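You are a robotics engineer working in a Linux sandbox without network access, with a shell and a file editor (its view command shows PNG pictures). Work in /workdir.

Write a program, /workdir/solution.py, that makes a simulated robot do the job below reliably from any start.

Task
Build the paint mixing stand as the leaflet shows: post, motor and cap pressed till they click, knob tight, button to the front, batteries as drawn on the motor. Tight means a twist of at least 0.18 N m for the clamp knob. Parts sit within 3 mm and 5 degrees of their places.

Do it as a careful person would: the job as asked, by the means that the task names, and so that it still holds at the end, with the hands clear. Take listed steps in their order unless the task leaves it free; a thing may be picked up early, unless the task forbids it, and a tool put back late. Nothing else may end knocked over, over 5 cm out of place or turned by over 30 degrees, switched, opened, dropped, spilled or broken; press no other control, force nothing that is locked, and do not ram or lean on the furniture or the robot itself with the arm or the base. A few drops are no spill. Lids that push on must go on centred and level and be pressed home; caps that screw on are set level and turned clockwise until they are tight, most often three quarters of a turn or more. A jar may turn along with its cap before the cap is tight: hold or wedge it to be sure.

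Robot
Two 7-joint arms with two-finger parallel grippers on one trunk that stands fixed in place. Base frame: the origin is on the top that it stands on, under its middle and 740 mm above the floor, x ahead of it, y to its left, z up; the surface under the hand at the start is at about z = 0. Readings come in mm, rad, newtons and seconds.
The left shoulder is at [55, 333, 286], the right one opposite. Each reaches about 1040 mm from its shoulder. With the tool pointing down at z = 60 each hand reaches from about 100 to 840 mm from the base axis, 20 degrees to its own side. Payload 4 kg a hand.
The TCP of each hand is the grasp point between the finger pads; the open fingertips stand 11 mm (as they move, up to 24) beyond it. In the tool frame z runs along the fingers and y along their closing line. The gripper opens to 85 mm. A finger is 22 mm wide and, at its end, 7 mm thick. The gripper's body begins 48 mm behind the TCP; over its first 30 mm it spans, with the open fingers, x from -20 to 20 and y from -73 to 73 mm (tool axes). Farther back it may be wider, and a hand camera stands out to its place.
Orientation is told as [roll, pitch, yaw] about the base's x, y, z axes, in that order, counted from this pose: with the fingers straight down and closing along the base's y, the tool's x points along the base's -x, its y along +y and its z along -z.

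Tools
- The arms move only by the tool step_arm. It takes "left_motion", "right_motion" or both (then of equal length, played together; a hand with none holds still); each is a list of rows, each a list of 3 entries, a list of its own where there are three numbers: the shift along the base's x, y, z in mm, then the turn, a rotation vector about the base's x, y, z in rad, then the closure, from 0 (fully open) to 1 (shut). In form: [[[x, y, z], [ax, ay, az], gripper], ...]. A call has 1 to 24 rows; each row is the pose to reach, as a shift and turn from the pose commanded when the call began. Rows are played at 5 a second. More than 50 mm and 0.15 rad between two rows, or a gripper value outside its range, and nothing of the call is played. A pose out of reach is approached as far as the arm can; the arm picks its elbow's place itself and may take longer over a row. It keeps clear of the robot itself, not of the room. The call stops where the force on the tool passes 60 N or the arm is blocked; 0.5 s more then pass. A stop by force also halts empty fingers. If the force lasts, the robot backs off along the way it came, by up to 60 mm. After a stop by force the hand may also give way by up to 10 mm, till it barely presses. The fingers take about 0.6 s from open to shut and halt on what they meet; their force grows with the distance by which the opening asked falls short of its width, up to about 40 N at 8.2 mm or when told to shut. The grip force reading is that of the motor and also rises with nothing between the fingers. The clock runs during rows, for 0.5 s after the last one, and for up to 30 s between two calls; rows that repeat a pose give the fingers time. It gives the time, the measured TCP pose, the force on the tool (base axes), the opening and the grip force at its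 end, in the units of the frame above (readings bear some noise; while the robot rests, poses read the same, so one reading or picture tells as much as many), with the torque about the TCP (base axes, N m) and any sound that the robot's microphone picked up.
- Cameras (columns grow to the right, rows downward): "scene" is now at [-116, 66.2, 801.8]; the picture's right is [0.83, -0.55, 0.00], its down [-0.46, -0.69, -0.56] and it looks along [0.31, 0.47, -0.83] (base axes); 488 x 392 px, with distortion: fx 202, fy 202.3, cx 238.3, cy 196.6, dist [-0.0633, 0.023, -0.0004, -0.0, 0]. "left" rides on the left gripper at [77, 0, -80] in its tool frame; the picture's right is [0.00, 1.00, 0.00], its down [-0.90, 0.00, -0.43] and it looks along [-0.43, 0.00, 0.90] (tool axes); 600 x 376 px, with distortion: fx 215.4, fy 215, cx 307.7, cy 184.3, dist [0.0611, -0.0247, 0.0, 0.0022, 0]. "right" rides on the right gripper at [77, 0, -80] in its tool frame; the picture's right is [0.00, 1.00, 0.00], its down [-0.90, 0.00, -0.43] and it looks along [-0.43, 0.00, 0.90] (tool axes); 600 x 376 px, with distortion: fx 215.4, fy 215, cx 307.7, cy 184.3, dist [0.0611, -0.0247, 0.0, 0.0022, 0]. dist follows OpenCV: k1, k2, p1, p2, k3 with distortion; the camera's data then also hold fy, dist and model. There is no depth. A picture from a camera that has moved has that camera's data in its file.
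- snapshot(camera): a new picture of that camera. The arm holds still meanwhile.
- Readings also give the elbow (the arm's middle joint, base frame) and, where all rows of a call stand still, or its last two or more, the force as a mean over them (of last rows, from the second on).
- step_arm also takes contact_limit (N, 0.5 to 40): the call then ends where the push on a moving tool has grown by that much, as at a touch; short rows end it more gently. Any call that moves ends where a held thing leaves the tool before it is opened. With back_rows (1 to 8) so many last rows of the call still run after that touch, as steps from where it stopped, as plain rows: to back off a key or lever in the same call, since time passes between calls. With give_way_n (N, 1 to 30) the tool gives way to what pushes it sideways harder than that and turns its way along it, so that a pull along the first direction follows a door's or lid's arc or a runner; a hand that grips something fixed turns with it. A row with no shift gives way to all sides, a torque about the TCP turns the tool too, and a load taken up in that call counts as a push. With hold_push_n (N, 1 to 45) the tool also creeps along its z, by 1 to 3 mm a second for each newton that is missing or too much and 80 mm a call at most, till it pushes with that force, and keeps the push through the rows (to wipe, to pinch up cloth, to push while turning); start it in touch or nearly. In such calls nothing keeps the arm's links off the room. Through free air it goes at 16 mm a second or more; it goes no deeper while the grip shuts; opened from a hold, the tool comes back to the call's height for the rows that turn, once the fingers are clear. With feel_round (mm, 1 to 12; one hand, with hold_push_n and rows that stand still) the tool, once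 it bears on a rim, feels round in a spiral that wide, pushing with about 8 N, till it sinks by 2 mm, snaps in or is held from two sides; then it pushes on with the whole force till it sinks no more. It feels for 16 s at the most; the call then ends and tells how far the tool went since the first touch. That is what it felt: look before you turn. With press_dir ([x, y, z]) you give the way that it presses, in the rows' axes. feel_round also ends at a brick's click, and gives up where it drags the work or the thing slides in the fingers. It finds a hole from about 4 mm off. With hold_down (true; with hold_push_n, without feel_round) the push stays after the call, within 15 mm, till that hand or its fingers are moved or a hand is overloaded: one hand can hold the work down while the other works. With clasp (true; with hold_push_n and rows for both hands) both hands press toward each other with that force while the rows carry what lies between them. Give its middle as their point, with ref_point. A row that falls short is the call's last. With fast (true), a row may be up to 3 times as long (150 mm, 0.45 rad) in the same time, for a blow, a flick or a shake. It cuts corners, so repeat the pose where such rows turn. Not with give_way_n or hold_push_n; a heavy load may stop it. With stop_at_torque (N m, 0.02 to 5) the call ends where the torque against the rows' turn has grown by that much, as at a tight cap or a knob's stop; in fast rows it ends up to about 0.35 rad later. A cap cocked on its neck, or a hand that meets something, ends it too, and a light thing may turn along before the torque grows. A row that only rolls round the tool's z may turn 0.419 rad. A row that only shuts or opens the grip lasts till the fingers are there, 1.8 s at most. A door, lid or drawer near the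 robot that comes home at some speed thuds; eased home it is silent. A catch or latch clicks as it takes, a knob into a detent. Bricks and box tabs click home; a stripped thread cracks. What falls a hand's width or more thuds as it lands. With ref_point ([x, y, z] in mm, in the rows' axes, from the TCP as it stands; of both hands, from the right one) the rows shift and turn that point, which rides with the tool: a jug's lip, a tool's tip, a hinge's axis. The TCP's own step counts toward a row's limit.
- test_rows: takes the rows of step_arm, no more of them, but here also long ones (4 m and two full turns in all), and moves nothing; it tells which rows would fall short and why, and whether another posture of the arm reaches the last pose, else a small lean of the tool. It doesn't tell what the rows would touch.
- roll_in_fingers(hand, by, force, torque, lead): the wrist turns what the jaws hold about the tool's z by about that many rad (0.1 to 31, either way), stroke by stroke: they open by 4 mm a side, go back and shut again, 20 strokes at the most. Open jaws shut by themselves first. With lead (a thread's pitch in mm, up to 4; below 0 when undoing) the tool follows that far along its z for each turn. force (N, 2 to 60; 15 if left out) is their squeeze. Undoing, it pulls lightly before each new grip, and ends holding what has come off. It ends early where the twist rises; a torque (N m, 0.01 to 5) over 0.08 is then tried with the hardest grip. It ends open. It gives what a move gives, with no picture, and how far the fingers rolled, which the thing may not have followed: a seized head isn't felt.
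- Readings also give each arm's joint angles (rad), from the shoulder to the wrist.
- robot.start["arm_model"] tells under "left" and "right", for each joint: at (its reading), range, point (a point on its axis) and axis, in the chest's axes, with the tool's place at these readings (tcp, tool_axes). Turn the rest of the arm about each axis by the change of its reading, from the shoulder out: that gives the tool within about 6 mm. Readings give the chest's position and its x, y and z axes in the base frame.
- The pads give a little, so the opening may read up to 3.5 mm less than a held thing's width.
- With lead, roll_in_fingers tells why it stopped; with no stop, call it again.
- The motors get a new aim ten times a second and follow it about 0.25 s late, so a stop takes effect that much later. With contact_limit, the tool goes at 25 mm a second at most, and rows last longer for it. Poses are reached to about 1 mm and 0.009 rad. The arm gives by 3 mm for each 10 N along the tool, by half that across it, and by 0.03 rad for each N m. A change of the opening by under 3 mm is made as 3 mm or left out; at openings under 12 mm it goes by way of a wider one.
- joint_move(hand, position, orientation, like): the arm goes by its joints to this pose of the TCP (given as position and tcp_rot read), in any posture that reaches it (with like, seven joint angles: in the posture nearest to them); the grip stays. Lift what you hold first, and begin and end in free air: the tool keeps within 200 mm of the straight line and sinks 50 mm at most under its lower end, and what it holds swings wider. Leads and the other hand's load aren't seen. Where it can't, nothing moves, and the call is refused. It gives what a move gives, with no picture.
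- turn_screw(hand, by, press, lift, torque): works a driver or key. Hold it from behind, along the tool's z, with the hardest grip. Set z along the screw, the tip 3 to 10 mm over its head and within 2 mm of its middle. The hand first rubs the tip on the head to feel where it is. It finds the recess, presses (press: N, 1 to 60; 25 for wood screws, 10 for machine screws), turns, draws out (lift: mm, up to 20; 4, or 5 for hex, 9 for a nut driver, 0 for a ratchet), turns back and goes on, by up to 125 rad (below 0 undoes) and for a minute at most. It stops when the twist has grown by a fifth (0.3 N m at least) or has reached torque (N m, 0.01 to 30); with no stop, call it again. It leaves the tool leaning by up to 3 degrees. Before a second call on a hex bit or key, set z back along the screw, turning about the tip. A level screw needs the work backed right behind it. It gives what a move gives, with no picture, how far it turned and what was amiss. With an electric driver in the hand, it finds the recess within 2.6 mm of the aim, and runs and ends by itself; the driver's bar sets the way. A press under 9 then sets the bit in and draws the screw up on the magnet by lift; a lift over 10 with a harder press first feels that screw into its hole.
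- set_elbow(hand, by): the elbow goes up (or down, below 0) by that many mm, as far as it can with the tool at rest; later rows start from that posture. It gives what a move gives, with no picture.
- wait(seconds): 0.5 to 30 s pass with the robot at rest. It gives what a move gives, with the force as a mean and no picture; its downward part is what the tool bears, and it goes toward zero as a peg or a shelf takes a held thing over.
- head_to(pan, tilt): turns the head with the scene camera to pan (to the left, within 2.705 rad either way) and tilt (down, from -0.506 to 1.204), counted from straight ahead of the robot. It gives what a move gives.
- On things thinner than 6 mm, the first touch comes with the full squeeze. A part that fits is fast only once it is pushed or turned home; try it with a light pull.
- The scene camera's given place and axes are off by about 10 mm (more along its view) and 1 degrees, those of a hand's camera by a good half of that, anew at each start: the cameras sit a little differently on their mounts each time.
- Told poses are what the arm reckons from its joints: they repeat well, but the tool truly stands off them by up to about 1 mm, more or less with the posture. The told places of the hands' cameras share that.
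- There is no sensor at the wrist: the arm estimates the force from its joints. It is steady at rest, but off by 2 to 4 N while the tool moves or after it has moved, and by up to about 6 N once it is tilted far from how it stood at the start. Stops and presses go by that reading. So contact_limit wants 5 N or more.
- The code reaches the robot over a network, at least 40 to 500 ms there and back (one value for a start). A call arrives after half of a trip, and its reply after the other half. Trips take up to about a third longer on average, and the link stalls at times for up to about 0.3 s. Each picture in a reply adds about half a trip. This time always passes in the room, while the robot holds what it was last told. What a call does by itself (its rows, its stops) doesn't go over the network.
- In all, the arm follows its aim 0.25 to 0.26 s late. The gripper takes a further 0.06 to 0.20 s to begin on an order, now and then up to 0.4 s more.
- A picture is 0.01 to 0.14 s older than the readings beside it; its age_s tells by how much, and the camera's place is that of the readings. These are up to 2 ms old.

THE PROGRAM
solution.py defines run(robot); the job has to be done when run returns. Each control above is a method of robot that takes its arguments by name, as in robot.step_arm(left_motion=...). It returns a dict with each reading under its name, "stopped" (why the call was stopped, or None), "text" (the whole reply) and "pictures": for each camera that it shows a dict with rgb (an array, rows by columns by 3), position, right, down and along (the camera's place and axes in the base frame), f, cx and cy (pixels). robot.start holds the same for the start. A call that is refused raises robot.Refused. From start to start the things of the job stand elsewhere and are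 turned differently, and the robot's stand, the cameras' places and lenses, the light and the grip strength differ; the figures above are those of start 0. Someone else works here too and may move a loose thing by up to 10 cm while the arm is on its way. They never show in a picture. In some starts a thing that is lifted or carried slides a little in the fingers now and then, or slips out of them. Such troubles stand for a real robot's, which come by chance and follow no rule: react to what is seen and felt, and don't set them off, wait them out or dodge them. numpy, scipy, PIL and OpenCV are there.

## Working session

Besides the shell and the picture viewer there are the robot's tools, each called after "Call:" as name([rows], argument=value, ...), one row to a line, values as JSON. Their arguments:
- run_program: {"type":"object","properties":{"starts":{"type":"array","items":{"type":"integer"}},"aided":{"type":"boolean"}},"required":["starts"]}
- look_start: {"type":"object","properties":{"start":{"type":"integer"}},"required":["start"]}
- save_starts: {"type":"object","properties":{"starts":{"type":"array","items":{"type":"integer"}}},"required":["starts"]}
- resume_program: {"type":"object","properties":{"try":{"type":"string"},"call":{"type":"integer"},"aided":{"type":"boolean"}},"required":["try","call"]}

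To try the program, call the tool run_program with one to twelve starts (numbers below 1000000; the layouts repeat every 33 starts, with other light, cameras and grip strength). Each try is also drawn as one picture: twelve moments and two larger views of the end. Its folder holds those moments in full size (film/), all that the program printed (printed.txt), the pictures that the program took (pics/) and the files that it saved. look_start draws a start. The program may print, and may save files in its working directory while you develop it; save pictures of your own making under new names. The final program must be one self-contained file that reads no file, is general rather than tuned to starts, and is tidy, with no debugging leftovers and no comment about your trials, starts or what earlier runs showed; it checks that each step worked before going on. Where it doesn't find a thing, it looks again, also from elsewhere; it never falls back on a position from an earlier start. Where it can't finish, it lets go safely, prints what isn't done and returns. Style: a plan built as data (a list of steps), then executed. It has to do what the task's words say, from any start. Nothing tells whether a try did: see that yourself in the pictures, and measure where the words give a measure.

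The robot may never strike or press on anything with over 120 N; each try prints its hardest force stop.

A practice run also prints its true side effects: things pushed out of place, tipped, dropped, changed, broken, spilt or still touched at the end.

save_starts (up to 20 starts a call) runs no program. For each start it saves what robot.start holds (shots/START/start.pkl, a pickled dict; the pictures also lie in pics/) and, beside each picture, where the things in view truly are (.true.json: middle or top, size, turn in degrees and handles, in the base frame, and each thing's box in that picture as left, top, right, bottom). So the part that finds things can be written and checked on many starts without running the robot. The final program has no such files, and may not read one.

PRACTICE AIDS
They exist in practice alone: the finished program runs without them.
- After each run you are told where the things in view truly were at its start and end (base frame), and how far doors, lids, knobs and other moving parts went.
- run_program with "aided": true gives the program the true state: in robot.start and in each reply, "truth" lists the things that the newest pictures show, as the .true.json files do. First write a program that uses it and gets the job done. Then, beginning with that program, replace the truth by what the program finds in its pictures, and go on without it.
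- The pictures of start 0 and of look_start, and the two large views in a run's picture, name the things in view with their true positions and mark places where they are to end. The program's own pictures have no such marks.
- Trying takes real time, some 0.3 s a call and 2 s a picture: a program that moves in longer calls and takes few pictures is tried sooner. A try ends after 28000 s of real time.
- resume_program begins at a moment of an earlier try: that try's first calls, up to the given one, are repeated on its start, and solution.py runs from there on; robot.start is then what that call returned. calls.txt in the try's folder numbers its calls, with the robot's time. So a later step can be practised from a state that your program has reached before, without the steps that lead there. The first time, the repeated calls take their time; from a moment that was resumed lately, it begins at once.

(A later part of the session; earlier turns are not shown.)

```bash
cd /workdir; cat src/d_view.py src/e_kin.py src/f_world.py
```

```text
# ----------------------------------------------------------------------------
# Pictures, and fitting shapes to their edges
# ----------------------------------------------------------------------------

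CAMERA_MOUNT = pose((77, 0, -80), np.array(
    [[0, -math.cos(0.445), -math.sin(0.445)], [1, 0, 0], [0, -math.sin(0.445), math.cos(0.445)]]))
BALL = unit(np.array(list(itertools.product((-1, -0.4, 0.4, 1), repeat=3))))


class View:
    """One picture of a hand's camera, with its lens and the robot as it stood."""

    def __init__(self, picture, side, tool, opening, spheres):
        self.smooth = cv2.GaussianBlur(np.asarray(picture['rgb'], np.float32), (0, 0), 0.6)
        self.focal = np.array([picture['f'], picture.get('fy', picture['f'])], float)
        self.centre = np.array([picture['cx'], picture['cy']], float)
        self.dist = np.array(picture.get('dist', np.zeros(5)), float)
        self.camera = tool @ CAMERA_MOUNT
        self.side, self.tool, self.opening, self.spheres = side, tool, opening, spheres
        self.blocked = np.zeros(self.smooth.shape[:2], bool)
        self.paints = None

    def mount(self, correction, margin):
        """Corrects the camera's pose, and blocks out the robot with a margin in mm."""
        self.camera = self.tool @ CAMERA_MOUNT @ correction
        pads, links, body = gripper(round(min(self.opening, FULL_OPENING)))
        hulls = [apply(self.tool, solid.skin(12))[:, None] + margin * BALL[::3] for solid in pads + links + body[:2]]
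        self.blocked = self.cover(hulls + [sphere[:3] + (sphere[3] + margin) * BALL for sphere in self.spheres])
        return self

    def cover(self, hulls):
        """The pixels in which convex bodies show, each given by points."""
        mask = np.zeros(self.smooth.shape[:2], np.uint8)
        for hull in hulls:
            local = apply(inverse(self.camera), hull.reshape(-1, 3))
            local = local[local[:, 2] > 5]
            if len(local) > 2:
                cv2.fillConvexPoly(mask, cv2.convexHull(np.rint(self.pixels(local)).astype(np.int32)), 1)
        return mask > 0

    def pixels(self, local):
        """Pixels of points given in the camera's own frame."""
        depth = np.maximum(local[..., 2], 1.0)
        x, y = local[..., 0] / depth, local[..., 1] / depth
        r = np.minimum(x * x + y * y, 3.2)
        k1, k2, p1, p2, k3 = self.dist
        gain = 1 + r * (k1 + r * (k2 + r * k3))
        a, b = np.clip(x, -2, 2), np.clip(y, -2, 2)
        u = x * gain + 2 * p1 * a * b + p2 * (r + 2 * a * a)
        v = y * gain + p1 * (r + 2 * b * b) + 2 * p2 * a * b
        return np.stack([u, v], -1) * self.focal + self.centre

    def project(self, points, camera=None):
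        """Pixels of base-frame points, and whether each lies in the clear part of the picture."""
        local = apply(inverse(self.camera if camera is None else camera), points)
        uv = self.pixels(local)
        height, width = self.blocked.shape
        u, v = np.rint(uv[..., 0]).astype(int), np.rint(uv[..., 1]).astype(int)
        seen = (local[..., 2] > 15) & (u > 2) & (u < width - 3) & (v > 2) & (v < height - 3)
        seen &= ~self.blocked[np.clip(v, 0, height - 1), np.clip(u, 0, width - 1)]
        return uv, seen

    def sample(self, image, uv):
        flat = np.asarray(uv, np.float32).reshape(-1, 2)
        padded = np.pad(flat, ((0, -len(flat) % 512), (0, 0))).reshape(-1, 512, 2)
        values = cv2.remap(image, padded, None, cv2.INTER_LINEAR, borderMode=cv2.BORDER_REPLICATE)
        return values.reshape((-1,) + image.shape[2:])[:len(flat)].reshape(uv.shape[:-1] + image.shape[2:])


@dataclass
class Marks:
    """Points on the visible edges of a shape, each with the picture's edges found across it."""
    edge: np.ndarray
    along: np.ndarray
    points: np.ndarray
    normal: np.ndarray
    found: np.ndarray
    strength: np.ndarray
    weight: np.ndarray


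def mark_edges(view, camera, shape, T, reach, screens=None, spacing=5.0):
    """Looks for picture edges within reach pixels of the shape's edges at pose T."""
    to_camera = inverse(camera) @ T
    eye = inverse(to_camera)[:3, 3]
    facing = np.einsum('ekj,ej->ek', shape.normals, eye - shape.ends.mean(1)) > 0
    shown = np.flatnonzero(np.where(shape.sharp, facing.any(1), facing[:, 0] != facing[:, 1]))
    ends = view.pixels(apply(to_camera, shape.ends[shown]))
    length = np.minimum(np.linalg.norm(ends[:, 1] - ends[:, 0], axis=1), 400)
    count = np.where(length > 1.2, np.maximum(1, np.rint(length / spacing)), 0).astype(int)
    edge = np.repeat(shown, count)
    along = (np.arange(len(edge)) - np.repeat(np.cumsum(count) - count, count) + 0.5) / np.repeat(count, count)
    span = np.repeat(length / np.maximum(count, 1), count)
    direction = shape.ends[edge, 1] - shape.ends[edge, 0]
    points = shape.ends[edge, 0] + along[:, None] * direction
    uv, keep = view.project(apply(T, points), camera)
    keep[keep] = ~hidden(eye, points[keep], shape.triangles)
    if screens is not None:
        keep[keep] = ~hidden(camera[:3, 3], apply(T, points[keep]), screens, margin=1.5)
    if not keep.any():
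        return None
    edge, along, points, uv, span, direction = (a[keep] for a in (edge, along, points, uv, span, direction))
    tangent = unit(view.pixels(apply(to_camera, points + 0.1 * unit(direction))) - uv)
    normal = tangent[:, ::-1] * [1, -1]

    offsets = np.arange(-math.ceil(reach) - 1.5, math.ceil(reach) + 1.6, 0.5)
    sideways = np.linspace(-0.4, 0.4, 5)[None, :, None] * span[:, None, None] * tangent[:, None]
    grid = uv[:, None, None] + sideways[:, :, None] + offsets[None, None, :, None] * normal[:, None, None]
    profile = view.sample(view.smooth, grid).mean(1)
    slope = np.linalg.norm(profile[:, 2:] - profile[:, :-2], axis=2)
    left, middle, right = slope[:, :-2], slope[:, 1:-1], slope[:, 2:]
    peak = np.where((middle >= left) & (middle > right), middle, 0)
    place = offsets[2:-2] + 0.25 * (left - right) / np.minimum(left - 2 * middle + right, -1e-6)
    best = np.argsort(-peak, axis=1)[:, :4]
    found = np.take_along_axis(place, best, 1) + np.einsum('ij,ij->i', uv, normal)[:, None]

    between = uv[None] - uv[:, None]
    across = np.abs(np.einsum('ijk,ik->ij', between, normal))
    crowded = ((np.abs(np.einsum('ijk,ik->ij', between, tangent)) < 0.6 * spacing)
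               & (np.abs(tangent @ tangent.T) > 0.9) & (across > 0.7) & (across < 2.6) & (edge[None] != edge[:, None])
               & (np.abs(np.einsum('ijk,ik->ij', between, tangent)) < 3 * across))
    weight = np.minimum(span / spacing, 1.0) * np.where(crowded.any(1), 0.15, 1.0)
    return Marks(edge, along, points, normal, found, np.take_along_axis(peak, best, 1), weight)


def match(marks, uv, spread):
    """For marks now lying at uv: the offset to the likeliest picture edge, and how far to trust it."""
    offset = marks.found - np.einsum('ij,ij->i', uv, marks.normal)[:, None]
    clear = marks.strength ** 2 / (marks.strength ** 2 + 5.0 ** 2)
    likely = clear * (marks.strength + 1e-6) ** 0.3 * np.exp(-0.5 * (offset / spread) ** 2)
    pick = np.argmax(likely, axis=1)[:, None]
    offset, clear = np.take_along_axis(offset, pick, 1)[:, 0], np.take_along_axis(clear, pick, 1)[:, 0]
    return offset, clear * np.exp(-0.5 * (offset / spread) ** 2)


class Unknown:
    """A pose to be found: thought to be T, give or take sigma (mm, degrees) along and about the axes of a frame on it."""

    def __init__(self, T, sigma, frame=np.eye(4)):
        self.origin, self.back = T @ frame, inverse(frame)
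        self.scale = np.r_[sigma[:3], np.radians(sigma[3:])].astype(float)
        self.x = np.zeros(6)

    @property
    def frame(self):
        return self.origin @ nudge(self.x * self.scale)

    @property
    def pose(self):
        return self.frame @ self.back


@dataclass
class Sighting:
    """A shape in a view. Its pose is the place's, seen from carrier; errors are unknown moves of the camera."""
    view: View
    shape: Shape
    place: Unknown
    screens: np.ndarray = None
    errors: tuple = ()
    carrier: np.ndarray = field(default_factory=lambda: np.eye(4))
    marks: Marks = None
    support: float = 0.0
    count: float = 0.0

    @property
    def camera(self):
        return functools.reduce(np.matmul, [error.pose for error in self.errors], self.view.camera)

    def linearise(self, spread):
        """The marks' offsets from the picture's edges, their weights, and their slopes for each unknown."""
        marks, from_carrier = self.marks, inverse(self.camera) @ self.carrier
        local = apply(from_carrier @ self.place.pose, marks.points)
        uv = self.view.pixels(local)
        across = np.einsum('ikj,ij->ik', self.view.pixels(local[:, None] + 0.01 * np.eye(3)) - uv[:, None],
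                           marks.normal) / 0.01
        frame = from_carrier @ self.place.frame
        slopes = [np.c_[across @ frame[:3, :3], np.cross(local - frame[:3, 3], across) @ frame[:3, :3]] * self.place.scale]
        slopes += [-np.c_[across, np.cross(local, across)] * error.scale for error in self.errors]
        offset, trust = match(marks, uv, spread)
        self.support, self.count = marks.weight @ match(marks, uv, 0.8)[1], marks.weight.sum()
        return offset, marks.weight * trust / max(spread, 0.6) ** 2, np.concatenate(slopes, 1)


def adjust(sightings, reaches):
    """Moves the unknowns till the shapes' edges lie on those of the pictures. Returns the share that do."""
    unknowns = list(dict.fromkeys(u for s in sightings for u in (s.place, *s.errors)))
    for reach in reaches:
        for s in sightings:
            s.marks = mark_edges(s.view, s.camera, s.shape, s.carrier @ s.place.pose, reach, s.screens)
            s.support = s.count = 0.0
        for spread in np.geomspace(0.7 * reach, 0.3 * reach, 4):
            information, pull = np.eye(6 * len(unknowns)), -np.concatenate([u.x for u in unknowns])
            for s in (s for s in sightings if s.marks):
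                offset, weight, slope = s.linearise(spread)
                index = np.concatenate([6 * unknowns.index(u) + np.arange(6) for u in (s.place, *s.errors)])
                information[np.ix_(index, index)] += slope.T @ (slope * weight[:, None])
                pull[index] += slope.T @ (weight * offset)
            for unknown, step in zip(unknowns, np.linalg.solve(information, pull).reshape(-1, 6)):
                unknown.x = unknown.x + step
    return sum(s.support for s in sightings) / max(sum(s.count for s in sightings), 1e-6)
# ----------------------------------------------------------------------------
# The arms' kinematics
# ----------------------------------------------------------------------------

class Chain:
    """One arm's joints, for many postures at a time."""

    def __init__(self, model, chest):
        self.at = np.array(model['at'], float)
        self.low, self.high = np.array(model['range'], float).T
        self.points = apply(chest, model['point'])
        self.axes = unit(np.array(model['axis'], float)) @ chest[:3, :3].T
        axes = Rotation.from_matrix(np.array(model['tool_axes'], float).T).as_matrix()
        self.tool = chest @ pose(model['tcp'], axes)
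        self.cross = np.array([np.cross(np.eye(3), axis) for axis in self.axes])
        self.shoulder = self.points[1]

    def forward(self, q):
        """The tool's poses, and each joint's point and axis."""
        R, t = np.tile(np.eye(3), (len(q), 1, 1)), np.zeros((len(q), 3))
        points, axes = [], []
        for angle, point, axis, K in zip((q - self.at).T, self.points, self.axes, self.cross):
            points.append(R @ point + t)
            axes.append(R @ axis)
            R = R @ (np.eye(3) + np.sin(angle)[:, None, None] * K + (1 - np.cos(angle))[:, None, None] * (K @ K))
            t = points[-1] - R @ point
        T = np.tile(np.eye(4), (len(q), 1, 1))
        T[:, :3, :3], T[:, :3, 3] = R @ self.tool[:3, :3], R @ self.tool[:3, 3] + t
        return T, np.stack(points, 1), np.stack(axes, 1)

    def solve(self, goals, q, rounds=4):
        """The postures nearest to q that reach the goals, and whether they do."""
        for k in range(rounds + 1):
            T, points, axes = self.forward(q)
            twist = Rotation.from_matrix(goals[:, :3, :3] @ T[:, :3, :3].transpose(0, 2, 1)).as_rotvec()
            error = np.c_[(goals[:, :3, 3] - T[:, :3, 3]) / 300, twist]
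            if k == rounds:
                return q, np.linalg.norm(error, axis=1) < 6e-3
            J = np.concatenate([np.cross(axes, T[:, None, :3, 3] - points) / 300, axes], 2)
            step = (J @ np.linalg.solve(J.transpose(0, 2, 1) @ J + 2e-4 * np.eye(6), error[..., None]))[..., 0]
            q = q + step / np.maximum(1, np.abs(step).max(1, keepdims=True) / 0.5)

    def postures(self, goals):
        """Elbow-up postures that reach the goals, and whether they do."""
        wrist = wrist_of(goals) - self.shoulder
        upper, fore = (np.linalg.norm(self.points[k + 2] - self.points[k]) for k in (1, 3))
        far = np.linalg.norm(wrist, axis=1)
        q = np.zeros((len(goals), 7))
        q[:, 3] = np.arccos(np.clip((far ** 2 - upper ** 2 - fore ** 2) / (2 * upper * fore), -0.99, 0.99))
        q[:, 1] = np.arccos(wrist[:, 2] / far) - np.arctan2(fore * np.sin(q[:, 3]), upper + fore * np.cos(q[:, 3]))
        q[:, 0] = np.arctan2(wrist[:, 1], wrist[:, 0]) * np.sign(self.axes[0][2])
        _, _, axes = self.forward(q)
        forearm = axes[:, 4] * np.sign(self.axes[6] @ self.tool[:3, 2])
        q[:, 5] = np.arccos(np.clip(np.einsum('ij,ij->i', forearm, goals[:, :3, 2]), -1, 1))
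        q[:, 4] = angle_about(axes[:, 4], axes[:, 5], np.cross(forearm, goals[:, :3, 2]))
        T, _, axes = self.forward(q)
        q[:, 6] = angle_about(axes[:, 6], T[:, :3, 0], goals[:, :3, 0])
        q, reached = self.solve(goals, q)
        q[:, 6] = (q[:, 6] + math.pi) % (2 * math.pi) - math.pi
        return q, reached

    def slack(self, q):
        """How far each posture is from its nearest joint stop, or from a stretched elbow or wrist."""
        room = np.minimum(q - self.low, self.high - q)
        room[:, 3] = np.minimum(3 * room[:, 3], q[:, 3] - 0.3)
        room[:, 5] = 2 * np.minimum(room[:, 5], q[:, 5])
        room[:, 6] *= 0.8
        return room.min(1)

    def links(self, q):
        """Centres of spheres that cover the upper arm and the forearm."""
        _, points, _ = self.forward(q)
        shoulder, elbow, wrist = (points[:, [k]] for k in (1, 3, 5))
        share = np.linspace(0, 1, 7)[1:, None]
        return np.concatenate([shoulder + share * (elbow - shoulder), elbow + share * (wrist - elbow)], 1)

    def spheres(self, q, with_hand=True):
        """Rows of centre and radius that cover the arm in one posture."""
        links = self.links(q[None])[0]
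        hand = apply(self.forward(q[None])[0][0], HAND_SPHERES[:, :3])
        arm = np.c_[links, np.full(len(links), LINK_RADIUS)]
        return np.r_[arm, np.c_[hand, HAND_SPHERES[:, 3]]] if with_hand else arm


def wrist_of(tools):
    return tools[..., :3, 3] - tools[..., :3, 2] * WRIST_BEHIND


def angle_about(axis, a, b):
    return np.arctan2(np.einsum('ij,ij->i', axis, np.cross(a, b)), np.einsum('ij,ij->i', a, b))


def tool_pose(position, yaw=0.0, pitch=0.0, roll=0.0):
    return shift(*position) @ turn(Z, yaw) @ turn(Y, pitch) @ turn(X, roll) @ pose(axes=TOOL_DOWN)
# ----------------------------------------------------------------------------
# What stands on the table
# ----------------------------------------------------------------------------

CELL = 10.0
GRID_LOW, GRID_HIGH = np.array([-80.0, -520.0]), np.array([720.0, 800.0])
TALLEST = 275.0


@dataclass(eq=False)
class Thing:
    kind: Kind
    pose: np.ndarray
    fitted: bool = False

    @property
    def middle(self):
        return apply(self.pose, self.kind.middle)


class Clutter:
    """All that is not part of the kit, as a height over each cell of the table."""

    def __init__(self, heights, bare):
        self.heights, self.bare = heights, bare
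        levels = (np.arange(45) + 0.5) * CELL
        filled = levels < heights[..., None]
        away = ndimage.distance_transform_edt(~filled) - 0.5 if filled.any() else np.full(filled.shape, 99.0)
        self.field = (away * CELL).astype(np.float32)

    @staticmethod
    def cells():
        lines = [np.arange(low + CELL / 2, high, CELL) for low, high in zip(GRID_LOW, GRID_HIGH)]
        return np.stack(np.meshgrid(*lines, indexing='ij'), -1)

    @classmethod
    def unknown(cls):
        shape = cls.cells().shape[:2]
        return cls(np.full(shape, TALLEST), np.zeros(shape, bool))

    def distance(self, points):
        index = (points - np.r_[GRID_LOW, 0]) / CELL - 0.5
        above = np.maximum(points[:, 2] - CELL * self.field.shape[2], 0)
        return ndimage.map_coordinates(self.field, index.T, order=1, mode='nearest') + above


@dataclass
class World:
    things: list
    clutter: Clutter
    spheres: np.ndarray = field(default_factory=lambda: np.zeros((0, 4)))

    def without(self, *gone):
        return World([thing for thing in self.things if thing not in gone], self.clutter, self.spheres)

    def plus(self, *more):
        return World(self.things + list(more), self.clutter, self.spheres)

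    def among(self, spheres):
        return World(self.things, self.clutter, spheres)

    def distance(self, points, enough, trunk=TRUNK + SHOULDERS):
        """How far points are from everything, exact up to enough; the table's height is known best."""
        least = np.minimum(self.clutter.distance(points), 2.5 * points[:, 2])
        bodies = [(thing.middle, thing.kind.radius, thing.pose, thing.kind.solids) for thing in self.things]
        bodies += [(solid.pose[:3, 3], np.linalg.norm(solid.half), np.eye(4), [solid]) for solid in trunk]
        square = np.einsum('ij,ij->i', points, points)
        for middle, radius, T, solids in bodies:
            near = np.flatnonzero(square - 2 * points @ middle + middle @ middle < (radius + enough) ** 2)
            if len(near):
                least[near] = np.minimum(least[near], distance_to(solids, apply(inverse(T), points[near])))
        for *middle, radius in self.spheres:
            away = np.sqrt(np.maximum(square - 2 * points @ middle + np.dot(middle, middle), 0))
            least = np.minimum(least, away - radius)
        return least

    def free_spots(self, count):
        """Places on the bare table that lie farthest from all things, and apart from each other."""
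        cells = Clutter.cells()
        room = ndimage.distance_transform_edt(self.clutter.bare) * CELL
        points = np.c_[cells.reshape(-1, 2), np.zeros(room.size)]
        for thing in self.things:
            outline = apply(thing.pose, thing.kind.skin)[::3, :2]
            room = np.minimum(room, cKDTree(outline).query(points[:, :2])[0].reshape(room.shape))
        room = np.minimum(room, distance_to(TRUNK, points + 20 * Z).reshape(room.shape) - 25)
        merit = np.where(room > 38, np.minimum(room, 85) - 0.12 * np.abs(cells[..., 0] - 290), -np.inf)
        merit[(cells[..., 0] < 130) | (cells[..., 0] > 480) | (cells[..., 1] < -220)] = -np.inf
        spots = []
        while len(spots) < count and np.isfinite(merit.max()):
            best = np.unravel_index(np.argmax(merit), merit.shape)
            spots.append(cells[best])
            merit[np.linalg.norm(cells - cells[best], axis=-1) < 70] = -np.inf
        return spots
```

```bash
cd /workdir; cat src/g_hand.py src/h_plan.py
```

```text
# ----------------------------------------------------------------------------
# Moving a hand
# ----------------------------------------------------------------------------

ROW_MM, ROW_DEGREES, CALL_ROWS = 44.0, 7.8, 22


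class Setback(Exception):
    """Something went wrong that another attempt may put right."""


class Link:
    """The robot, with its newest readings and the sounds heard so far."""

    def __init__(self, robot):
        self.robot, self.readings, self.sounds = robot, dict(robot.start), []

    def call(self, control, **arguments):
        try:
            reply = getattr(self.robot, control)(**arguments)
        except self.robot.Refused as refusal:
            raise Setback(f'{control} was refused: {refusal}') from refusal
        self.readings.update(reply)
        self.sounds += [line for line in reply['text'].splitlines() if line.startswith('heard')]
        return reply


def line(A, B):
    mm, degrees = gap(A, B)
    return np.array([blend(A, B, t) for t in np.linspace(0, 1, 2 + int(max(mm / 15, degrees / 4)))])


def paced(leg, pace):
    """Runs of rows along a leg of poses; each run starts and ends gently and fits into one call."""
    steps = np.array([gap(A, B) for A, B in zip(leg, leg[1:])]).reshape(-1, 2) / [ROW_MM, ROW_DEGREES] / pace
    along = np.r_[0, np.cumsum(steps.max(1))]
    if along[-1] < 1e-3:
        return []
    runs = math.ceil(along[-1] / (CALL_ROWS - 2))
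    rows = np.arange(math.ceil(along[-1] / runs + 1.6))
    speed = np.minimum(np.minimum(rows + 1, len(rows) - rows) / 2.5, 1)
    marks = (np.arange(runs)[:, None] + np.cumsum(speed) / speed.sum()) * along[-1] / runs
    index = np.minimum(np.interp(marks, along, np.arange(len(leg))), len(leg) - 1 - 1e-9)
    return [[blend(leg[int(i)], leg[int(i) + 1], i % 1) for i in run] for run in index]


class Hand:
    def __init__(self, link, side):
        self.link, self.side = link, side
        chest = pose(link.readings['chest position'], np.array(link.readings['chest axes'], float).T)
        self.chain = Chain(link.readings['arm_model'][side], chest)
        self.aim, self.asked = self.tool, min(self.opening, FULL_OPENING)
        self.load = self.grasp = None

    def read(self, name):
        return np.array(self.link.readings[f'{self.side}_{name}'], float)

    @property
    def tool(self):
        return pose(self.read('position'), Rotation.from_euler('xyz', self.read('tcp_rot')).as_matrix() @ TOOL_DOWN)

    @property
    def joints(self):
        return self.read('joint angles')

    @property
    def opening(self):
        return float(self.read('width'))

    def command(self, control, **arguments):
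        """A control that moves this hand in a way of its own."""
        reply = self.link.call(control, hand=self.side, **arguments)
        self.aim = self.tool
        return reply

    def play(self, poses, **options):
        """One call through the poses. Returns why it stopped early, or None."""
        closure = 1 - self.asked / FULL_OPENING
        rows = [[(T[:3, 3] - self.aim[:3, 3]).tolist(), rotation_between(self.aim, T).tolist(), closure] for T in poses]
        stopped = self.link.call('step_arm', **{f'{self.side}_motion': rows}, **options)['stopped']
        astray = stopped or 'hold_push_n' in options or gap(poses[-1], self.tool)[0] > 2.5
        self.aim = self.tool if astray else blend(poses[-1], self.tool, 0.3)
        return stopped

    def follow(self, legs, pace=1.0, **options):
        """Goes along the legs. Returns why it stopped early, or None."""
        calls = [[]]
        for run in (run for leg in legs for run in paced(leg, pace)):
            if len(calls[-1]) + len(run) > CALL_ROWS:
                calls.append([])
            calls[-1] += run
        for poses in filter(None, calls):
            stopped = self.play(poses, **options)
            if stopped:
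                return stopped
        return None

    def go(self, goal, pace=1.0, **options):
        return self.follow([line(self.aim, goal)], pace, **options)

    def stay(self, rows=2, **options):
        return self.play([self.aim] * rows, **options)

    def press(self, force, rows, **options):
        """Pushes straight down for a while."""
        return self.stay(rows, hold_push_n=force, press_dir=[0.0, 0.0, -1.0], **options)

    def open_to(self, opening):
        opening = float(np.clip(opening, 0, FULL_OPENING))
        if abs(opening - self.asked) > 1:
            self.asked = opening
            self.stay()
# ----------------------------------------------------------------------------
# Planning: paths, places to look from, grips
# ----------------------------------------------------------------------------

LEAST_SLACK, LEAST_ROOM = 0.1, 1.5
APPROACHES = ((7.0, False), (7.0, True), (4.0, False), (4.0, True))
EXTRA_CARRY = 0.6
STAND_OFF = 75.0
PARKING = {'left': (150, 690, 390), 'right': (320, -600, 390)}


@dataclass
class Hold:
    """A pose of the tool at a part, with the opening to come or go with and the pose to come from or go to."""
    tool: np.ndarray
    opening: float
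    stand_off: np.ndarray


@dataclass
class Carry:
    """One hand's way with a part, from picking it up to putting it down."""
    hand: Hand
    grip: Grip
    pick: Hold
    place: Hold
    merit: float


def raised(T, height):
    return shift(z=height) @ T


def stand_off(tool, upward, distance):
    return raised(tool, distance) if upward else tool @ shift(z=-distance)


def height_to_clear(world, kind, T):
    """How far a part at pose T has to rise to be clear of what it stands in or among."""
    heights = np.arange(30, 181, 10)
    room = kind.cloud.clearance(np.array([raised(T, h) for h in heights]), world.distance, 15)
    return float(heights[np.argmax(room >= min(12, room.max()))])


class Reach:
    """What one hand can do in a world, the other hand being parked or in the posture given."""

    def __init__(self, hand, other, world, posture=None):
        self.hand, self.chain = hand, hand.chain
        self.world = world.among(other.chain.spheres(parked(other) if posture is None else posture))

    def slack(self, tools):
        q, reached = self.chain.postures(tools)
        return q, np.where(reached, self.chain.slack(q), -1.0)

    def room(self, tools, q, opening, load=None, enough=12.0):
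        """The least clearance of the gripper, the arm and the load (a kind and its grasp) at each tool pose."""
        least = gripper_cloud(round(min(opening, FULL_OPENING))).clearance(tools, self.world.distance, enough)
        links = self.chain.links(q)
        away = self.world.distance(links[:, 2:].reshape(-1, 3), LINK_RADIUS + enough, TRUNK)
        least = np.minimum(least, away.reshape(len(q), -1).min(1) - LINK_RADIUS)
        hand = HAND_SPHERES[:, :3] @ tools[:, :3, :3].transpose(0, 2, 1) + tools[:, None, :3, 3]
        own = np.linalg.norm(hand[:, :, None] - links[:, None, :5], axis=-1) - HAND_SPHERES[:, 3:] - LINK_RADIUS
        least = np.minimum(least, own.min((1, 2)) + 10)
        if load:
            least = np.minimum(least, load[0].cloud.clearance(tools @ load[1], self.world.distance, enough))
        return least

    def rise(self, start, level):
        """Poses from start up to a level, as far as the arm can; a stretched arm draws in as it rises."""
        tools = np.array([raised(start, h) for h in np.arange(0, max(level - start[2, 3], 0) + 1, 15)])
        wrist = wrist_of(tools) - self.chain.shoulder
        reach = max(np.linalg.norm(wrist[0]), 690)
        allowed = np.sqrt(np.maximum(reach ** 2 - wrist[:, 2] ** 2, 0)) / np.linalg.norm(wrist[:, :2], axis=1)
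        tools[:, :2, 3] -= wrist[:, :2] * np.maximum(1 - allowed, 0)[:, None]
        q, slack = self.slack(tools)
        fine = (slack >= min(slack[0], 0.15) - 0.03) & (np.abs(q - q[0]).max(1) < 2)
        count = max(int(np.cumprod(fine).sum()), 1)
        return tools[:count], q[:count]

    def swings(self, A, B, qa, qb, level):
        """Ways from A to B by turning the joints evenly: straight, or by a high posture halfway."""
        halfway = (qa + qb) / 2
        halfway[1:6] = 0.15, 0, 1.45, 0, 1.54
        for corners in ([qa, qb], [qa, halfway, qb]):
            q = np.concatenate([np.linspace(a, b, 2 + int(np.abs(a - b).max() / 0.05))[k > 0:]
                                for k, (a, b) in enumerate(zip(corners, corners[1:]))])
            tools = self.chain.forward(q)[0]
            tools[0], tools[-1] = A, B
            if level:
                tools = kept_level(tools)
                q, slack = self.slack(tools)
                if slack[1:-1].min(initial=1) < 0.05 or np.abs(np.diff(q, axis=0)).max() > 1:
                    continue
            yield tools, q

    def path(self, start, goal, opening, load=None, wrist=None):
        """Legs of poses that lead from start to goal clear of everything, or None."""
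        best, best_room = None, 8.0
        tried = set()
        for level in (0, 120, 190, 260, 330, 400, 470):
            (up, qu), (down, qd) = self.rise(start, level), self.rise(goal, level)
            if (len(up), len(down)) in tried:
                continue
            tried.add((len(up), len(down)))
            if wrist is not None:
                qu[:, 6] += np.rint((wrist - qu[0, 6]) / (2 * math.pi)) * 2 * math.pi
            ends = [self.room(tools, q, opening, load) for tools, q in ((up, qu), (down, qd))]
            if any(room.min() < min(room[0], 6) - 2 for room in ends):
                continue
            for swing, q in self.swings(up[-1], down[-1], qu[-1], qd[-1], load and load[0].level):
                room = self.room(swing, q, opening, load, 25).min()
                if room > best_room + 3:
                    best, best_room = [up, swing, down[::-1]], room
                if best_room > 21:
                    return best
        return best

    def rate(self, kind, T, tools, widths):
        """How good each tool pose is for taking or leaving a part at T, and the best of the APPROACHES to it."""
        lift = height_to_clear(self.world, kind, T)
        merit, approach = np.full(len(tools), -np.inf), np.zeros(len(tools), int)
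        slack, q = np.ones(len(tools)), np.zeros((len(tools), 7))

        def reachable(stage, at):
            there, here = self.slack(stage[at])
            return np.where(np.abs(there - q[at]).max(1) < 2, here, -1)

        def narrowed(at, room, stages, opening):
            for stage in stages:
                if len(at):
                    room[at] = np.minimum(room[at], self.room(stage[at], q[at], opening))
                    at = at[room[at] > LEAST_ROOM]
            return at

        at = np.flatnonzero(tools[:, 2, 2] < 0.1)
        if len(at):
            q[at], slack[at] = self.slack(tools[at])
        for width in np.unique(widths[at]):
            room = np.full(len(tools), 12.0)
            stages = [tools, raised(tools, lift / 2), raised(tools, lift)]
            fine = narrowed(at[(widths[at] == width) & (slack[at] > LEAST_SLACK)], room, stages, width)
            if len(fine):
                slack[fine] = np.minimum(slack[fine], reachable(stages[-1], fine))
            for k, (finger_gap, upward) in enumerate(APPROACHES):
                stages = [stand_off(tools, upward, distance) for distance in (0, 15, 40, STAND_OFF)]
                wide, free = width + 2 * finger_gap, np.minimum(room, finger_gap + 3)
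                left = fine[(slack[fine] > LEAST_SLACK) & (merit[fine] < 2.3)]
                if upward:
                    left = left[tools[left, 2, 2] > -0.99]
                    for stage in stages[1:]:
                        left = left[gripper_cloud(round(wide)).clearance(
                            inverse(T) @ stage[left], lambda points, _: distance_to(kind.solids, points), 2) > 1]
                left = narrowed(left, free, stages, wide)
                if len(left):
                    least = np.minimum(slack[left], reachable(stages[-1], left))
                    value = (4 - 6 / (free[left] + 1) - 0.2 / (np.maximum(least, 0) + 0.05)
                             - 1.6 * np.abs(1 + tools[left, 2, 2]) ** 0.7 - 0.3 * upward)
                    better = (value > merit[left]) & (least > LEAST_SLACK)
                    merit[left[better]], approach[left[better]] = value[better], k
        return merit, approach


def vantages(point, distance):
    """Poses of the tool whose camera has a point in the clear part of its picture."""
    tools = np.array([tool_pose((0, 0, 0), yaw, pitch) for yaw in range(0, 360, 30) for pitch in (-28, -14, 0, 18)])
    cameras = tools @ CAMERA_MOUNT
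    sights = unit(cameras[:, :3, 2] - 0.25 * cameras[:, :3, 1])
    tools[:, :3, 3] = point - distance * sights - cameras[:, :3, 3]
    return tools, sights


def kept_level(tools):
    """The same path of the wrist, the tool only turning about the vertical."""
    turned = tools[:, :3, :3] @ tools[0, :3, :3].T
    yaw = np.unwrap(np.arctan2(turned[:, 1, 0] - turned[:, 0, 1], turned[:, 0, 0] + turned[:, 1, 1]))
    level = np.array([turn(Z, math.degrees(a)) @ tools[0] for a in yaw])
    rest = rotation_between(level[-1], tools[-1])
    level = np.array([nudge(np.r_[0, 0, 0, rest * t]) @ T for t, T in zip(np.linspace(0, 1, len(level)), level)])
    level[:, :3, 3] = wrist_of(tools) + level[:, :3, 2] * WRIST_BEHIND
    return level


def parked(hand):
    """The posture in which a hand waits, its wrist rolled as it is now."""
    q = hand.chain.postures(tool_pose(PARKING[hand.side], 90)[None])[0][0]
    q[6] = np.clip(hand.joints[6], -2.4, 2.4)
    return q


class Stop:
    """A part at rest in a world, and how well each hand and grip could hold it there."""

    def __init__(self, reaches, kind, T, wanted):
        self.reaches, self.kind, self.pose = reaches, kind, T
        self.tools = T @ kind.spins @ np.array([grip.tool for grip in kind.grips])[:, None]
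        self.merit = np.full((len(reaches),) + self.tools.shape[:2], -np.inf)
        self.approach = np.zeros(self.merit.shape, int)
        widths = np.array([grip.width for grip in kind.grips])
        for k, (reach, mine) in enumerate(zip(reaches, np.broadcast_to(wanted, self.merit.shape[:2]))):
            if mine.any():
                rated = reach.rate(kind, T, self.tools[mine].reshape(-1, 4, 4), np.repeat(widths[mine], kind.symmetry))
                self.merit[k, mine], self.approach[k, mine] = (a.reshape(-1, kind.symmetry) for a in rated)
        self.best = self.merit.max(2)

    def holds(self, hand, grip, count=2):
        merit = self.merit[hand, grip]
        for spin in np.argsort(-merit)[:min(count, np.isfinite(merit).sum())]:
            finger_gap, upward = APPROACHES[self.approach[hand, grip, spin]]
            tool = self.tools[grip, spin]
            yield Hold(tool, self.kind.grips[grip].width + 2 * finger_gap, stand_off(tool, upward, STAND_OFF))

    def links(self, other):
        """The merit of a carry from here to the other stop, for each hand and grip."""
        costs = [grip.cost for grip in self.kind.grips]
        return 0.8 * np.minimum(self.best, other.best) + 0.2 * np.maximum(self.best, other.best) - costs

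    def carry_to(self, other):
        """The best carry to the other stop for which there is a path, or None."""
        merits = self.links(other)
        for index in np.argsort(-merits.ravel())[:min(3, np.isfinite(merits).sum())]:
            hand, k = np.unravel_index(index, merits.shape)
            reach, grip = other.reaches[hand], self.kind.grips[k]
            heights = [height_to_clear(stop.reaches[hand].world, self.kind, stop.pose) for stop in (self, other)]
            for pick, place in itertools.product(self.holds(hand, k), other.holds(hand, k)):
                if reach.path(raised(pick.tool, heights[0]), raised(place.tool, heights[1]),
                              grip.width, (self.kind, inverse(grip.tool))):
                    return Carry(reach.hand, grip, pick, place, merits[hand, k])
        return None


def plan_carries(hands, world, thing, target, later=None, shunned=()):
    """The carries that bring a thing to its target, by way of free spots where it must; [] if there is no way.

    With later, a world to come, the thing is only put down where it can be fetched from in that world."""
    kind = thing.kind
    now, then = ([Reach(hand, other, w.without(thing)) for hand, other in (hands, hands[::-1])]
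                 for w in (world, later or world))
    source = Stop(now, kind, thing.pose, [[(hand, grip) not in shunned for grip in kind.grips] for hand in hands])
    goal = Stop(then, kind, target, [grip.fits for grip in kind.grips])
    direct = None if later else source.carry_to(goal)
    ceiling = min(source.best.max(), goal.best.max())
    if not np.isfinite(ceiling) or (direct and direct.merit > ceiling - EXTRA_CARRY):
        return [direct] if direct else []

    def stops(reaches, rests, wanted):
        return [Stop(reaches, kind, shift(*spot) @ turn(Z, yaw) @ rest, wanted) for spot in spots for rest in rests
                for yaw in range(0, 360 // kind.symmetry if abs(rest[2, 2]) > 0.99 else 360, 30)]

    def merit(a, b):
        return a.links(b).max()

    def best_of(ways):
        scored = [(min(merits) + 0.1 * np.mean(merits) - EXTRA_CARRY * (len(merits) - 1), way) for merits, way in ways]
        for score, way in sorted(scored, key=lambda item: -item[0])[:8]:
            carries = np.isfinite(score) and [a.carry_to(b) for a, b in way]
            if carries and all(carries):
                return score, carries
        return -np.inf, []

    spots = world.plus(*(later.things if later else ())).free_spots(8)
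    firm = [rest for rest in kind.rests if abs(rest[2, 2] - target[2, 2]) < 0.1]
    lasts = [(stop, merit(stop, goal)) for stop in stops(then, firm, np.isfinite(goal.best))]
    lasts = [(Stop(now, kind, stop.pose, True), stop, value) for stop, value in lasts if np.isfinite(value)]
    found = [(1.1 * direct.merit, [direct]) if direct else (-np.inf, []),
             best_of([([merit(source, a), last], [(source, a), (b, goal)]) for a, b, last in lasts])]
    if max(score for score, _ in found) < min(ceiling, 2.5) - 2 * EXTRA_CARRY:
        rest = max(kind.rests, key=lambda rest: rest[2, :3] @ thing.pose[2, :3])
        firsts = [(stop, merit(source, stop)) for stop in stops(now, [rest], True)]
        found.append(best_of([([first, merit(stop, a), last], [(source, stop), (stop, a), (b, goal)])
                              for stop, first in firsts if np.isfinite(first) for a, b, last in lasts]))
    return max(found, key=lambda item: item[0])[1]
```

```bash
cd /workdir; cat src/i_see.py src/j_find.py
```

```text
# ----------------------------------------------------------------------------
# Seeing: measuring things whose place is roughly known
# ----------------------------------------------------------------------------

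MOUNT_SIGMA = (6, 6, 6, 0.7, 0.7, 0.7)
POSTURE_SIGMA = (0.35, 0.35, 0.35, 0.05, 0.05, 0.05)
GRASP_SIGMA = (1.5, 0.4, 0.8, 0.4, 3, 0.8)


def on_table(mm, degrees):
    return mm, mm, 0.4, 0.1, 0.1, degrees


def place_of(thing, sigma):
    """A thing's pose as an unknown, with sigma along and about the base's axes."""
    return Unknown(thing.pose, sigma, inverse(thing.pose) @ shift(*thing.middle))


def screens(view, thing, others):
    """The triangles of those other things that may stand in front of a thing."""
    eye, found = view.camera[:3, 3], [np.zeros((0, 3, 3))]
    sight = thing.middle - eye
    for other in others:
        share = np.clip((other.middle - eye) @ sight / (sight @ sight), 0, 1)
        apart = np.linalg.norm(eye + share * sight - other.middle)
        if other is not thing and apart < other.kind.radius + share * thing.kind.radius:
            found.append(apply(other.pose, other.kind.shape.triangles))
    return np.concatenate(found)


def measure(thing, views, things, sigma, reaches):
    """The pose at which a thing fits the views best, the share of its edges that they show there, and their number."""
    place = place_of(thing, sigma)
    sightings = [Sighting(view, thing.kind.shape, place, screens(view, thing, things)) for view in views]
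    support = adjust(sightings, reaches)
    return place.pose, support, sum(sighting.count for sighting in sightings)


class Eyes:
    def __init__(self, link, hands):
        self.link, self.hands = link, hands
        self.mounts = {hand.side: np.eye(4) for hand in hands}
        self.margin = 8.0

    def snap(self, hand):
        picture = self.link.call('snapshot', camera=hand.side)['pictures'][hand.side]
        spheres = np.concatenate([each.chain.spheres(each.joints, each is not hand) for each in self.hands])
        return View(picture, hand.side, hand.tool, hand.opening, spheres).mount(self.mounts[hand.side], self.margin)

    def calibrate(self, views, things):
        """Finds how the cameras sit on their mounts, together with the places of the things."""
        errors = {side: Unknown(np.eye(4), MOUNT_SIGMA) for side in self.mounts}
        places = {thing: place_of(thing, on_table(5, 4)) for thing in things}
        sightings = []
        for view in views:
            shake = Unknown(np.eye(4), POSTURE_SIGMA)
            sightings += [Sighting(view, thing.kind.shape, place, screens(view, thing, things), (errors[view.side], shake))
                          for thing, place in places.items() if view.project(thing.middle)[1]]
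        support = adjust(sightings, (12, 8, 5, 3, 2, 2))
        for thing, place in places.items():
            thing.pose = place.pose
        self.mounts, self.margin = {side: self.mounts[side] @ errors[side].pose for side in errors}, 1.5
        for view in views:
            view.mount(self.mounts[view.side], self.margin)
        return support

    @staticmethod
    def measure_load(hand, view, things, sigma=GRASP_SIGMA, reaches=(6, 4, 2.5, 2)):
        """The same for the thing in a hand: its pose in the tool frame."""
        grasp = Unknown(hand.grasp, sigma, inverse(hand.grasp))
        hand.load.pose = view.tool @ hand.grasp
        sighting = Sighting(view, hand.load.kind.shape, grasp, screens(view, hand.load, things), carrier=view.tool)
        support = adjust([sighting], reaches)
        return grasp.pose, support
# ----------------------------------------------------------------------------
# Finding things anywhere on the table
# ----------------------------------------------------------------------------

# Logarithms of brightness, red / green and blue / green, less those of the table: means and spreads.
PAINTS = {
    'table': ((-0.05, 0.0, 0.005), (0.25, 0.025, 0.025)),
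    'slate': ((-0.5, -0.05, 0.19), (0.45, 0.055, 0.05)),
    'black': ((-1.0, 0.07, 0.11), (0.3, 0.06, 0.045)),
    'white': ((0.1, 0.135, 0.1), (0.35, 0.04, 0.04)),
    'green': ((-0.25, -0.42, -0.25), (0.25, 0.17, 0.09)),
    'wood': ((-0.25, 0.33, -0.2), (0.3, 0.08, 0.07)),
    'orange': ((-0.4, 0.65, -0.5), (0.3, 0.2, 0.2)),
    'red': ((-0.6, 0.6, 0.03), (0.3, 0.28, 0.06)),
    'teal': ((-0.7, -0.25, 0.02), (0.22, 0.18, 0.04)),
}
TABLE = 0
STRIDE, LAYER = 4.0, 8.0
LEAST_SCORE = 0.42


def tones(view):
    red, green, blue = np.log(view.smooth + 6).transpose(2, 0, 1)
    return np.dstack([(red + green + blue) / 3, red - green, blue - green])


def table_tone(views):
    """The tone that prevails in front of the robot."""
    x, y = np.meshgrid(np.arange(120, 430, 8), np.arange(-200, 380, 8))
    points = np.dstack([x, y, 0 * x]).reshape(-1, 3)
    samples = []
    for view in views:
        uv, seen = view.project(points)
        samples.append(view.sample(tones(view), uv)[seen])
    return np.median(np.concatenate(samples), axis=0)


def sort_paints(view, table):
    """For each pixel, how likely each of the PAINTS is, from 0 to 255; all 0 where the robot shows."""
    tone = tones(view)
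    blocked = view.blocked | view.cover([solid.skin(25)[:, None] + 6 * BALL[::9] for solid in TRUNK[:-1]])
    bare = (np.abs(tone - table) < (0.7, 0.04, 0.04)).all(2) & ~blocked
    tone -= np.median(tone[bare], axis=0) if bare.sum() > 2000 else table
    likely = np.dstack([(1 + (((tone - np.float32(mean)) / np.float32(spread)) ** 2).sum(2) / 6) ** -4.5 / np.prod(spread)
                        for mean, spread in PAINTS.values()]).astype(np.float32)
    view.paints = np.rint(255 * likely / (likely.sum(2, keepdims=True) + 8)).astype(np.uint8)
    view.clear = ~blocked


def paints_at(view, points):
    """The paints that a view shows at points, and how much say it has there."""
    uv, seen = view.project(points)
    u, v = np.rint(uv[seen]).astype(int).T
    sight = view.camera[:3, 3] - points[seen]
    paints, say = np.zeros((len(points), len(PAINTS)), np.float32), np.zeros(len(points), np.float32)
    paints[seen] = view.paints[v, u] / np.float32(255)
    say[seen] = view.clear[v, u] * np.clip(unit(sight)[:, 2] - 0.45, 0, 0.35) / 0.35
    return paints, say


@functools.lru_cache(maxsize=None)
def spots(kind):
    """Points spread over a kind's faces, with their normals and colours."""
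    a, b, c = kind.shape.triangles.transpose(1, 0, 2)
    normals = np.cross(b - a, c - a)
    area = np.cumsum(np.linalg.norm(normals, axis=1))
    face = np.searchsorted(area, (np.arange(500) + 0.5) / 500 * area[-1])
    shares = np.random.default_rng(0).dirichlet(np.ones(3), len(face))
    points = np.einsum('ij,ijk->ik', shares, kind.shape.triangles[face])
    return points, unit(normals[face]), np.array(kind.shape.colours)[face]


def painted(kind, T):
    """The spots of a kind at pose T with the indexes of their paints. Steel mirrors: it is white only face up."""
    points, normals, colours = spots(kind)
    normals = normals @ T[:3, :3].T
    colours = np.where((colours == 'steel') & (normals[:, 2] > 0.7), 'white', colours)
    index = np.array([list(PAINTS).index(colour) if colour in PAINTS else -1 for colour in colours])
    return apply(T, points[index >= 0]), normals[index >= 0], index[index >= 0]


@functools.lru_cache(maxsize=None)
def template(kind, rest):
    """Points with paints and weights: on a resting thing for its paints, round it against them."""
    T = kind.rests[rest]
    triangles = apply(T, kind.shape.triangles)
    points, normals, paints = painted(kind, T)
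    eyes = [2000 * apply(turn(Z, yaw) @ turn(Y, 32), Z) for yaw in range(0, 360, 45)] + [2000 * Z]
    shown = np.mean([np.maximum(normals @ unit(eye), 0) * ~hidden(eye, points, triangles) for eye in eyes], axis=0)
    own = [paint for paint in set(paints) if shown[paints == paint].sum() > 0.1 * shown.sum()]
    around = points + np.random.default_rng(0).normal(0, 9, (8,) + points.shape) * [1, 1, 0]
    around = around[:, np.isin(paints, own) & (shown > 0.1)].reshape(-1, 3)
    around = around[distance_to(kind.solids, apply(inverse(T), around)) > 5][:600]
    covered = np.mean([hidden(eye, around - 500 * unit(eye - around), triangles) for eye in eyes], axis=0)
    around = around[covered <= np.quantile(covered, 0.5)][:90]
    rows = []
    for paint in own:
        mine = np.flatnonzero(paints == paint)
        picked = mine[np.searchsorted(np.cumsum(shown[mine]), (np.arange(50) + 0.5) / 50 * shown[mine].sum())]
        rows += [(*point, paint, 1 / 50 / len(own)) for point in points[picked]]
        rows += [(*point, paint, -0.5 / len(around)) for point in around]
    return np.array(rows + [(*point, TABLE, 0.3 / len(around)) for point in around])


class Census:
    """The share of each paint that the views show at the points of a grid over the table."""

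    def __init__(self, views, low, high):
        self.views, self.low = views, np.asarray(low, float)
        self.grid = np.stack(np.meshgrid(*(np.arange(a, b, STRIDE) for a, b in zip(low, high)), indexing='ij'), -1)
        self.layers = {}

    def layer(self, k):
        if k not in self.layers:
            points = np.c_[self.grid.reshape(-1, 2), np.full(self.grid[..., 0].size, k * LAYER)]
            votes, voters = 0.0, 0.4
            for view in self.views:
                paints, say = paints_at(view, points)
                votes, voters = votes + paints.T * say, voters + say
            self.layers[k] = (votes / voters).reshape((-1,) + self.grid.shape[:2])
        return self.layers[k]

    def fit(self, rows, yaw):
        """How well a template, turned by yaw, fits at each point of the grid."""
        cells = np.rint(apply(turn(Z, yaw), rows[:, :3]) / [STRIDE, STRIDE, LAYER]).astype(int)
        total = np.full(self.grid.shape[:2], -0.3, np.float32)
        for (i, j, k), paint, weight in zip(cells, rows[:, 3].astype(int), rows[:, 4].astype(np.float32)):
            here, there = ((slice(max(s * i, 0), min(s * i, 0) or None), slice(max(s * j, 0), min(s * j, 0) or None))
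                           for s in (-1, 1))
            total[here] += weight * self.layer(k)[paint][there]
        return total

    def guesses(self, kind, taken, count):
        """The likeliest poses of a kind, apart from the things taken."""
        free = np.ones(self.grid.shape[:2], bool)
        for thing in taken:
            outline = apply(thing.pose, thing.kind.skin)
            outline = outline[outline[:, 2] < 30, :2]
            if len(outline):
                free &= cKDTree(outline).query(self.grid, distance_upper_bound=10)[0] > 6
        found = []
        for rest, T in enumerate(kind.rests):
            rows = template(kind, rest)
            span = 360 / kind.symmetry if abs(T[2, 2]) > 0.99 else 360
            yaws = np.arange(0, span, max(min(math.degrees(8 / np.hypot(*rows[:, :2].T).max()), 15), 3))
            best, turned = np.full(free.shape, -1.0), np.zeros(free.shape)
            for yaw in yaws:
                fit = self.fit(rows, yaw)
                turned[fit > best], best = yaw, np.maximum(best, fit)
            peaks = free & (best == ndimage.maximum_filter(np.where(free, best, -1), 9)) & (best > 0.03)
            peaks = sorted(map(tuple, np.argwhere(peaks)), key=lambda cell: -best[cell])[:count]
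            found += [(best[cell], shift(*self.grid[cell]) @ turn(Z, turned[cell]), T) for cell in peaks]
        found = [item for item in found if item[0] > 0.4 * max(fit for fit, _, _ in found)]
        DEBUG and print('  ', kind.name, [round(float(f[0]), 2) for f in found])
        return [place @ turn(Z, flip) @ T for _, place, T in found for flip in ((0, 180) if kind.symmetry == 1 else (0,))]


def best_views(views, point, count):
    """The views that see a point from nearest."""
    shown = [view for view in views if paints_at(view, point[None])[1][0] > 0]
    return sorted(shown, key=lambda view: np.linalg.norm(view.camera[:3, 3] - point))[:count]


def agreement(thing, views, things, region=None):
    """How much of a thing's faces, or of those in a region, the views show: in their own paints, and in all."""
    points, normals, paints = painted(thing.kind, thing.pose)
    wanted = region is None or region.distance(apply(inverse(thing.pose), points)) < 0
    own = apply(thing.pose, thing.kind.shape.triangles)
    agreed = asked = 0.0
    for view in views:
        eye = view.camera[:3, 3]
        shown, say = paints_at(view, points)
        say *= wanted * np.maximum(np.einsum('ij,ij->i', normals, unit(eye - points)), 0) ** 2
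        say[say > 0] *= ~hidden(eye, points[say > 0], np.concatenate([own, screens(view, thing, things)]))
        agreed, asked = agreed + say @ shown[np.arange(len(paints)), paints], asked + say.sum()
    return agreed, asked


def likeness(thing, views, things):
    agreed, asked = agreement(thing, views, things)
    return agreed / (asked + 0.5)


def twin_lead(thing, views, things):
    """How much more the views look like a thing's twin than like the thing, from -0.5 to 0.5."""
    if thing.kind.twin is None:
        return 0.0
    others = [other for other in things if other is not thing]
    (own, here), (twin, there) = (agreement(Thing(thing.kind, T), views, others, thing.kind.telltale)
                                  for T in (thing.pose, thing.pose @ thing.kind.twin))
    return ((twin - 0.45 * there) - (own - 0.45 * here)) / (here + there + 2)


def identify(kind, guesses, views, things):
    """The thing that fits best of all that the guesses lead to, or None if none fits well."""
    best, best_score = None, LEAST_SCORE
    reaches = [reach for reach in (24, 16, 11, 7, 4, 2.5, 2) if reach <= max(kind.radius / 9, 7)]
    for guess in guesses:
        thing = Thing(kind, guess)
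        near = best_views(views, thing.middle, 7)
        if len(near) > 1:
            thing.pose, support, _ = measure(thing, near, things, on_table(max(kind.radius / 8, 6), 10), reaches)
            lead = twin_lead(thing, near, things)
            if lead > 0:
                thing.pose = thing.pose @ kind.twin
            thing.lead = abs(lead)
            score = support * math.sqrt(likeness(thing, near, things))
            DEBUG and print('     ', thing.middle, '%.0f %.0f  %.2f %.2f' % (heading(thing.pose), lean(thing.pose), support, score))
            if score > best_score and not any(overlap(thing, other) for other in things):
                best, best_score = thing, score
    if best: best.score = best_score
    return best


def overlap(thing, other):
    if other.kind is HOLDER and thing.kind in IN_HOLDER:
        return False
    return distance_to(other.kind.solids, apply(inverse(other.pose), thing.middle)) < 0


def find(kinds, views, things, low, high):
    """Adds to the things one of each of the kinds, found between two corners. Returns the kinds not found."""
    census, missing = Census(views, low, high), []
    for kind in kinds:
        held = [other.pose @ seat for other in things if other.kind is HOLDER for seat in IN_HOLDER.get(kind, ())]
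        thing = identify(kind, held + census.guesses(kind, things, 4), views, things)
        things += [thing] if thing else []
        missing += [] if thing else [kind]
    return missing


def carve(views, things):
    """The clutter: what, rising from the table, keeps all views from seeing the table behind it."""
    cells = Clutter.cells()
    levels = np.r_[0, np.arange(1.5 * CELL, TALLEST, CELL)]
    points = np.concatenate([np.dstack([cells, np.full(cells.shape[:2], z)])[None] for z in levels])
    asked, through = np.zeros((2, points[..., 0].size))
    for view in views:
        known = view.cover([apply(thing.pose, solid.skin(30))[:, None] + 2 * BALL[::9]
                            for thing in things for solid in thing.kind.solids])
        table = ndimage.binary_erosion(view.paints[..., TABLE] > 150) & ~known
        uv, seen = view.project(points.reshape(-1, 3))
        u, v = np.rint(uv[seen]).astype(int).T
        asked[seen] += view.clear[v, u] & ~known[v, u]
        through[seen] += view.clear[v, u] & table[v, u]
    empty = (through > 0.2 * asked).reshape(points.shape[:3])
    bare = empty[0].copy()
    standing = np.cumprod(~empty, axis=0).sum(0)
    heights = np.where(standing > 1, (standing + 0.5) * CELL, 0)
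    outlines = [apply(thing.pose, thing.kind.skin) for thing in things] + [solid.skin(10) for solid in TRUNK[:5]]
    explained = cKDTree(np.concatenate(outlines)[:, :2]).query(cells, distance_upper_bound=20)[0] < 16
    rows, columns = (np.flatnonzero(ndimage.binary_opening(bare, iterations=2).any(axis)) for axis in (1, 0))
    beyond = np.ones_like(bare)
    beyond[rows[0] + 2:, :columns[-1] - 1] = False
    heights[explained | beyond] = 0
    heights[(heights < 40) & (ndimage.convolve((heights > 0).astype(int), np.ones((3, 3), int)) < 3)] = 0
    return Clutter(heights, (heights == 0) & ~beyond)
```

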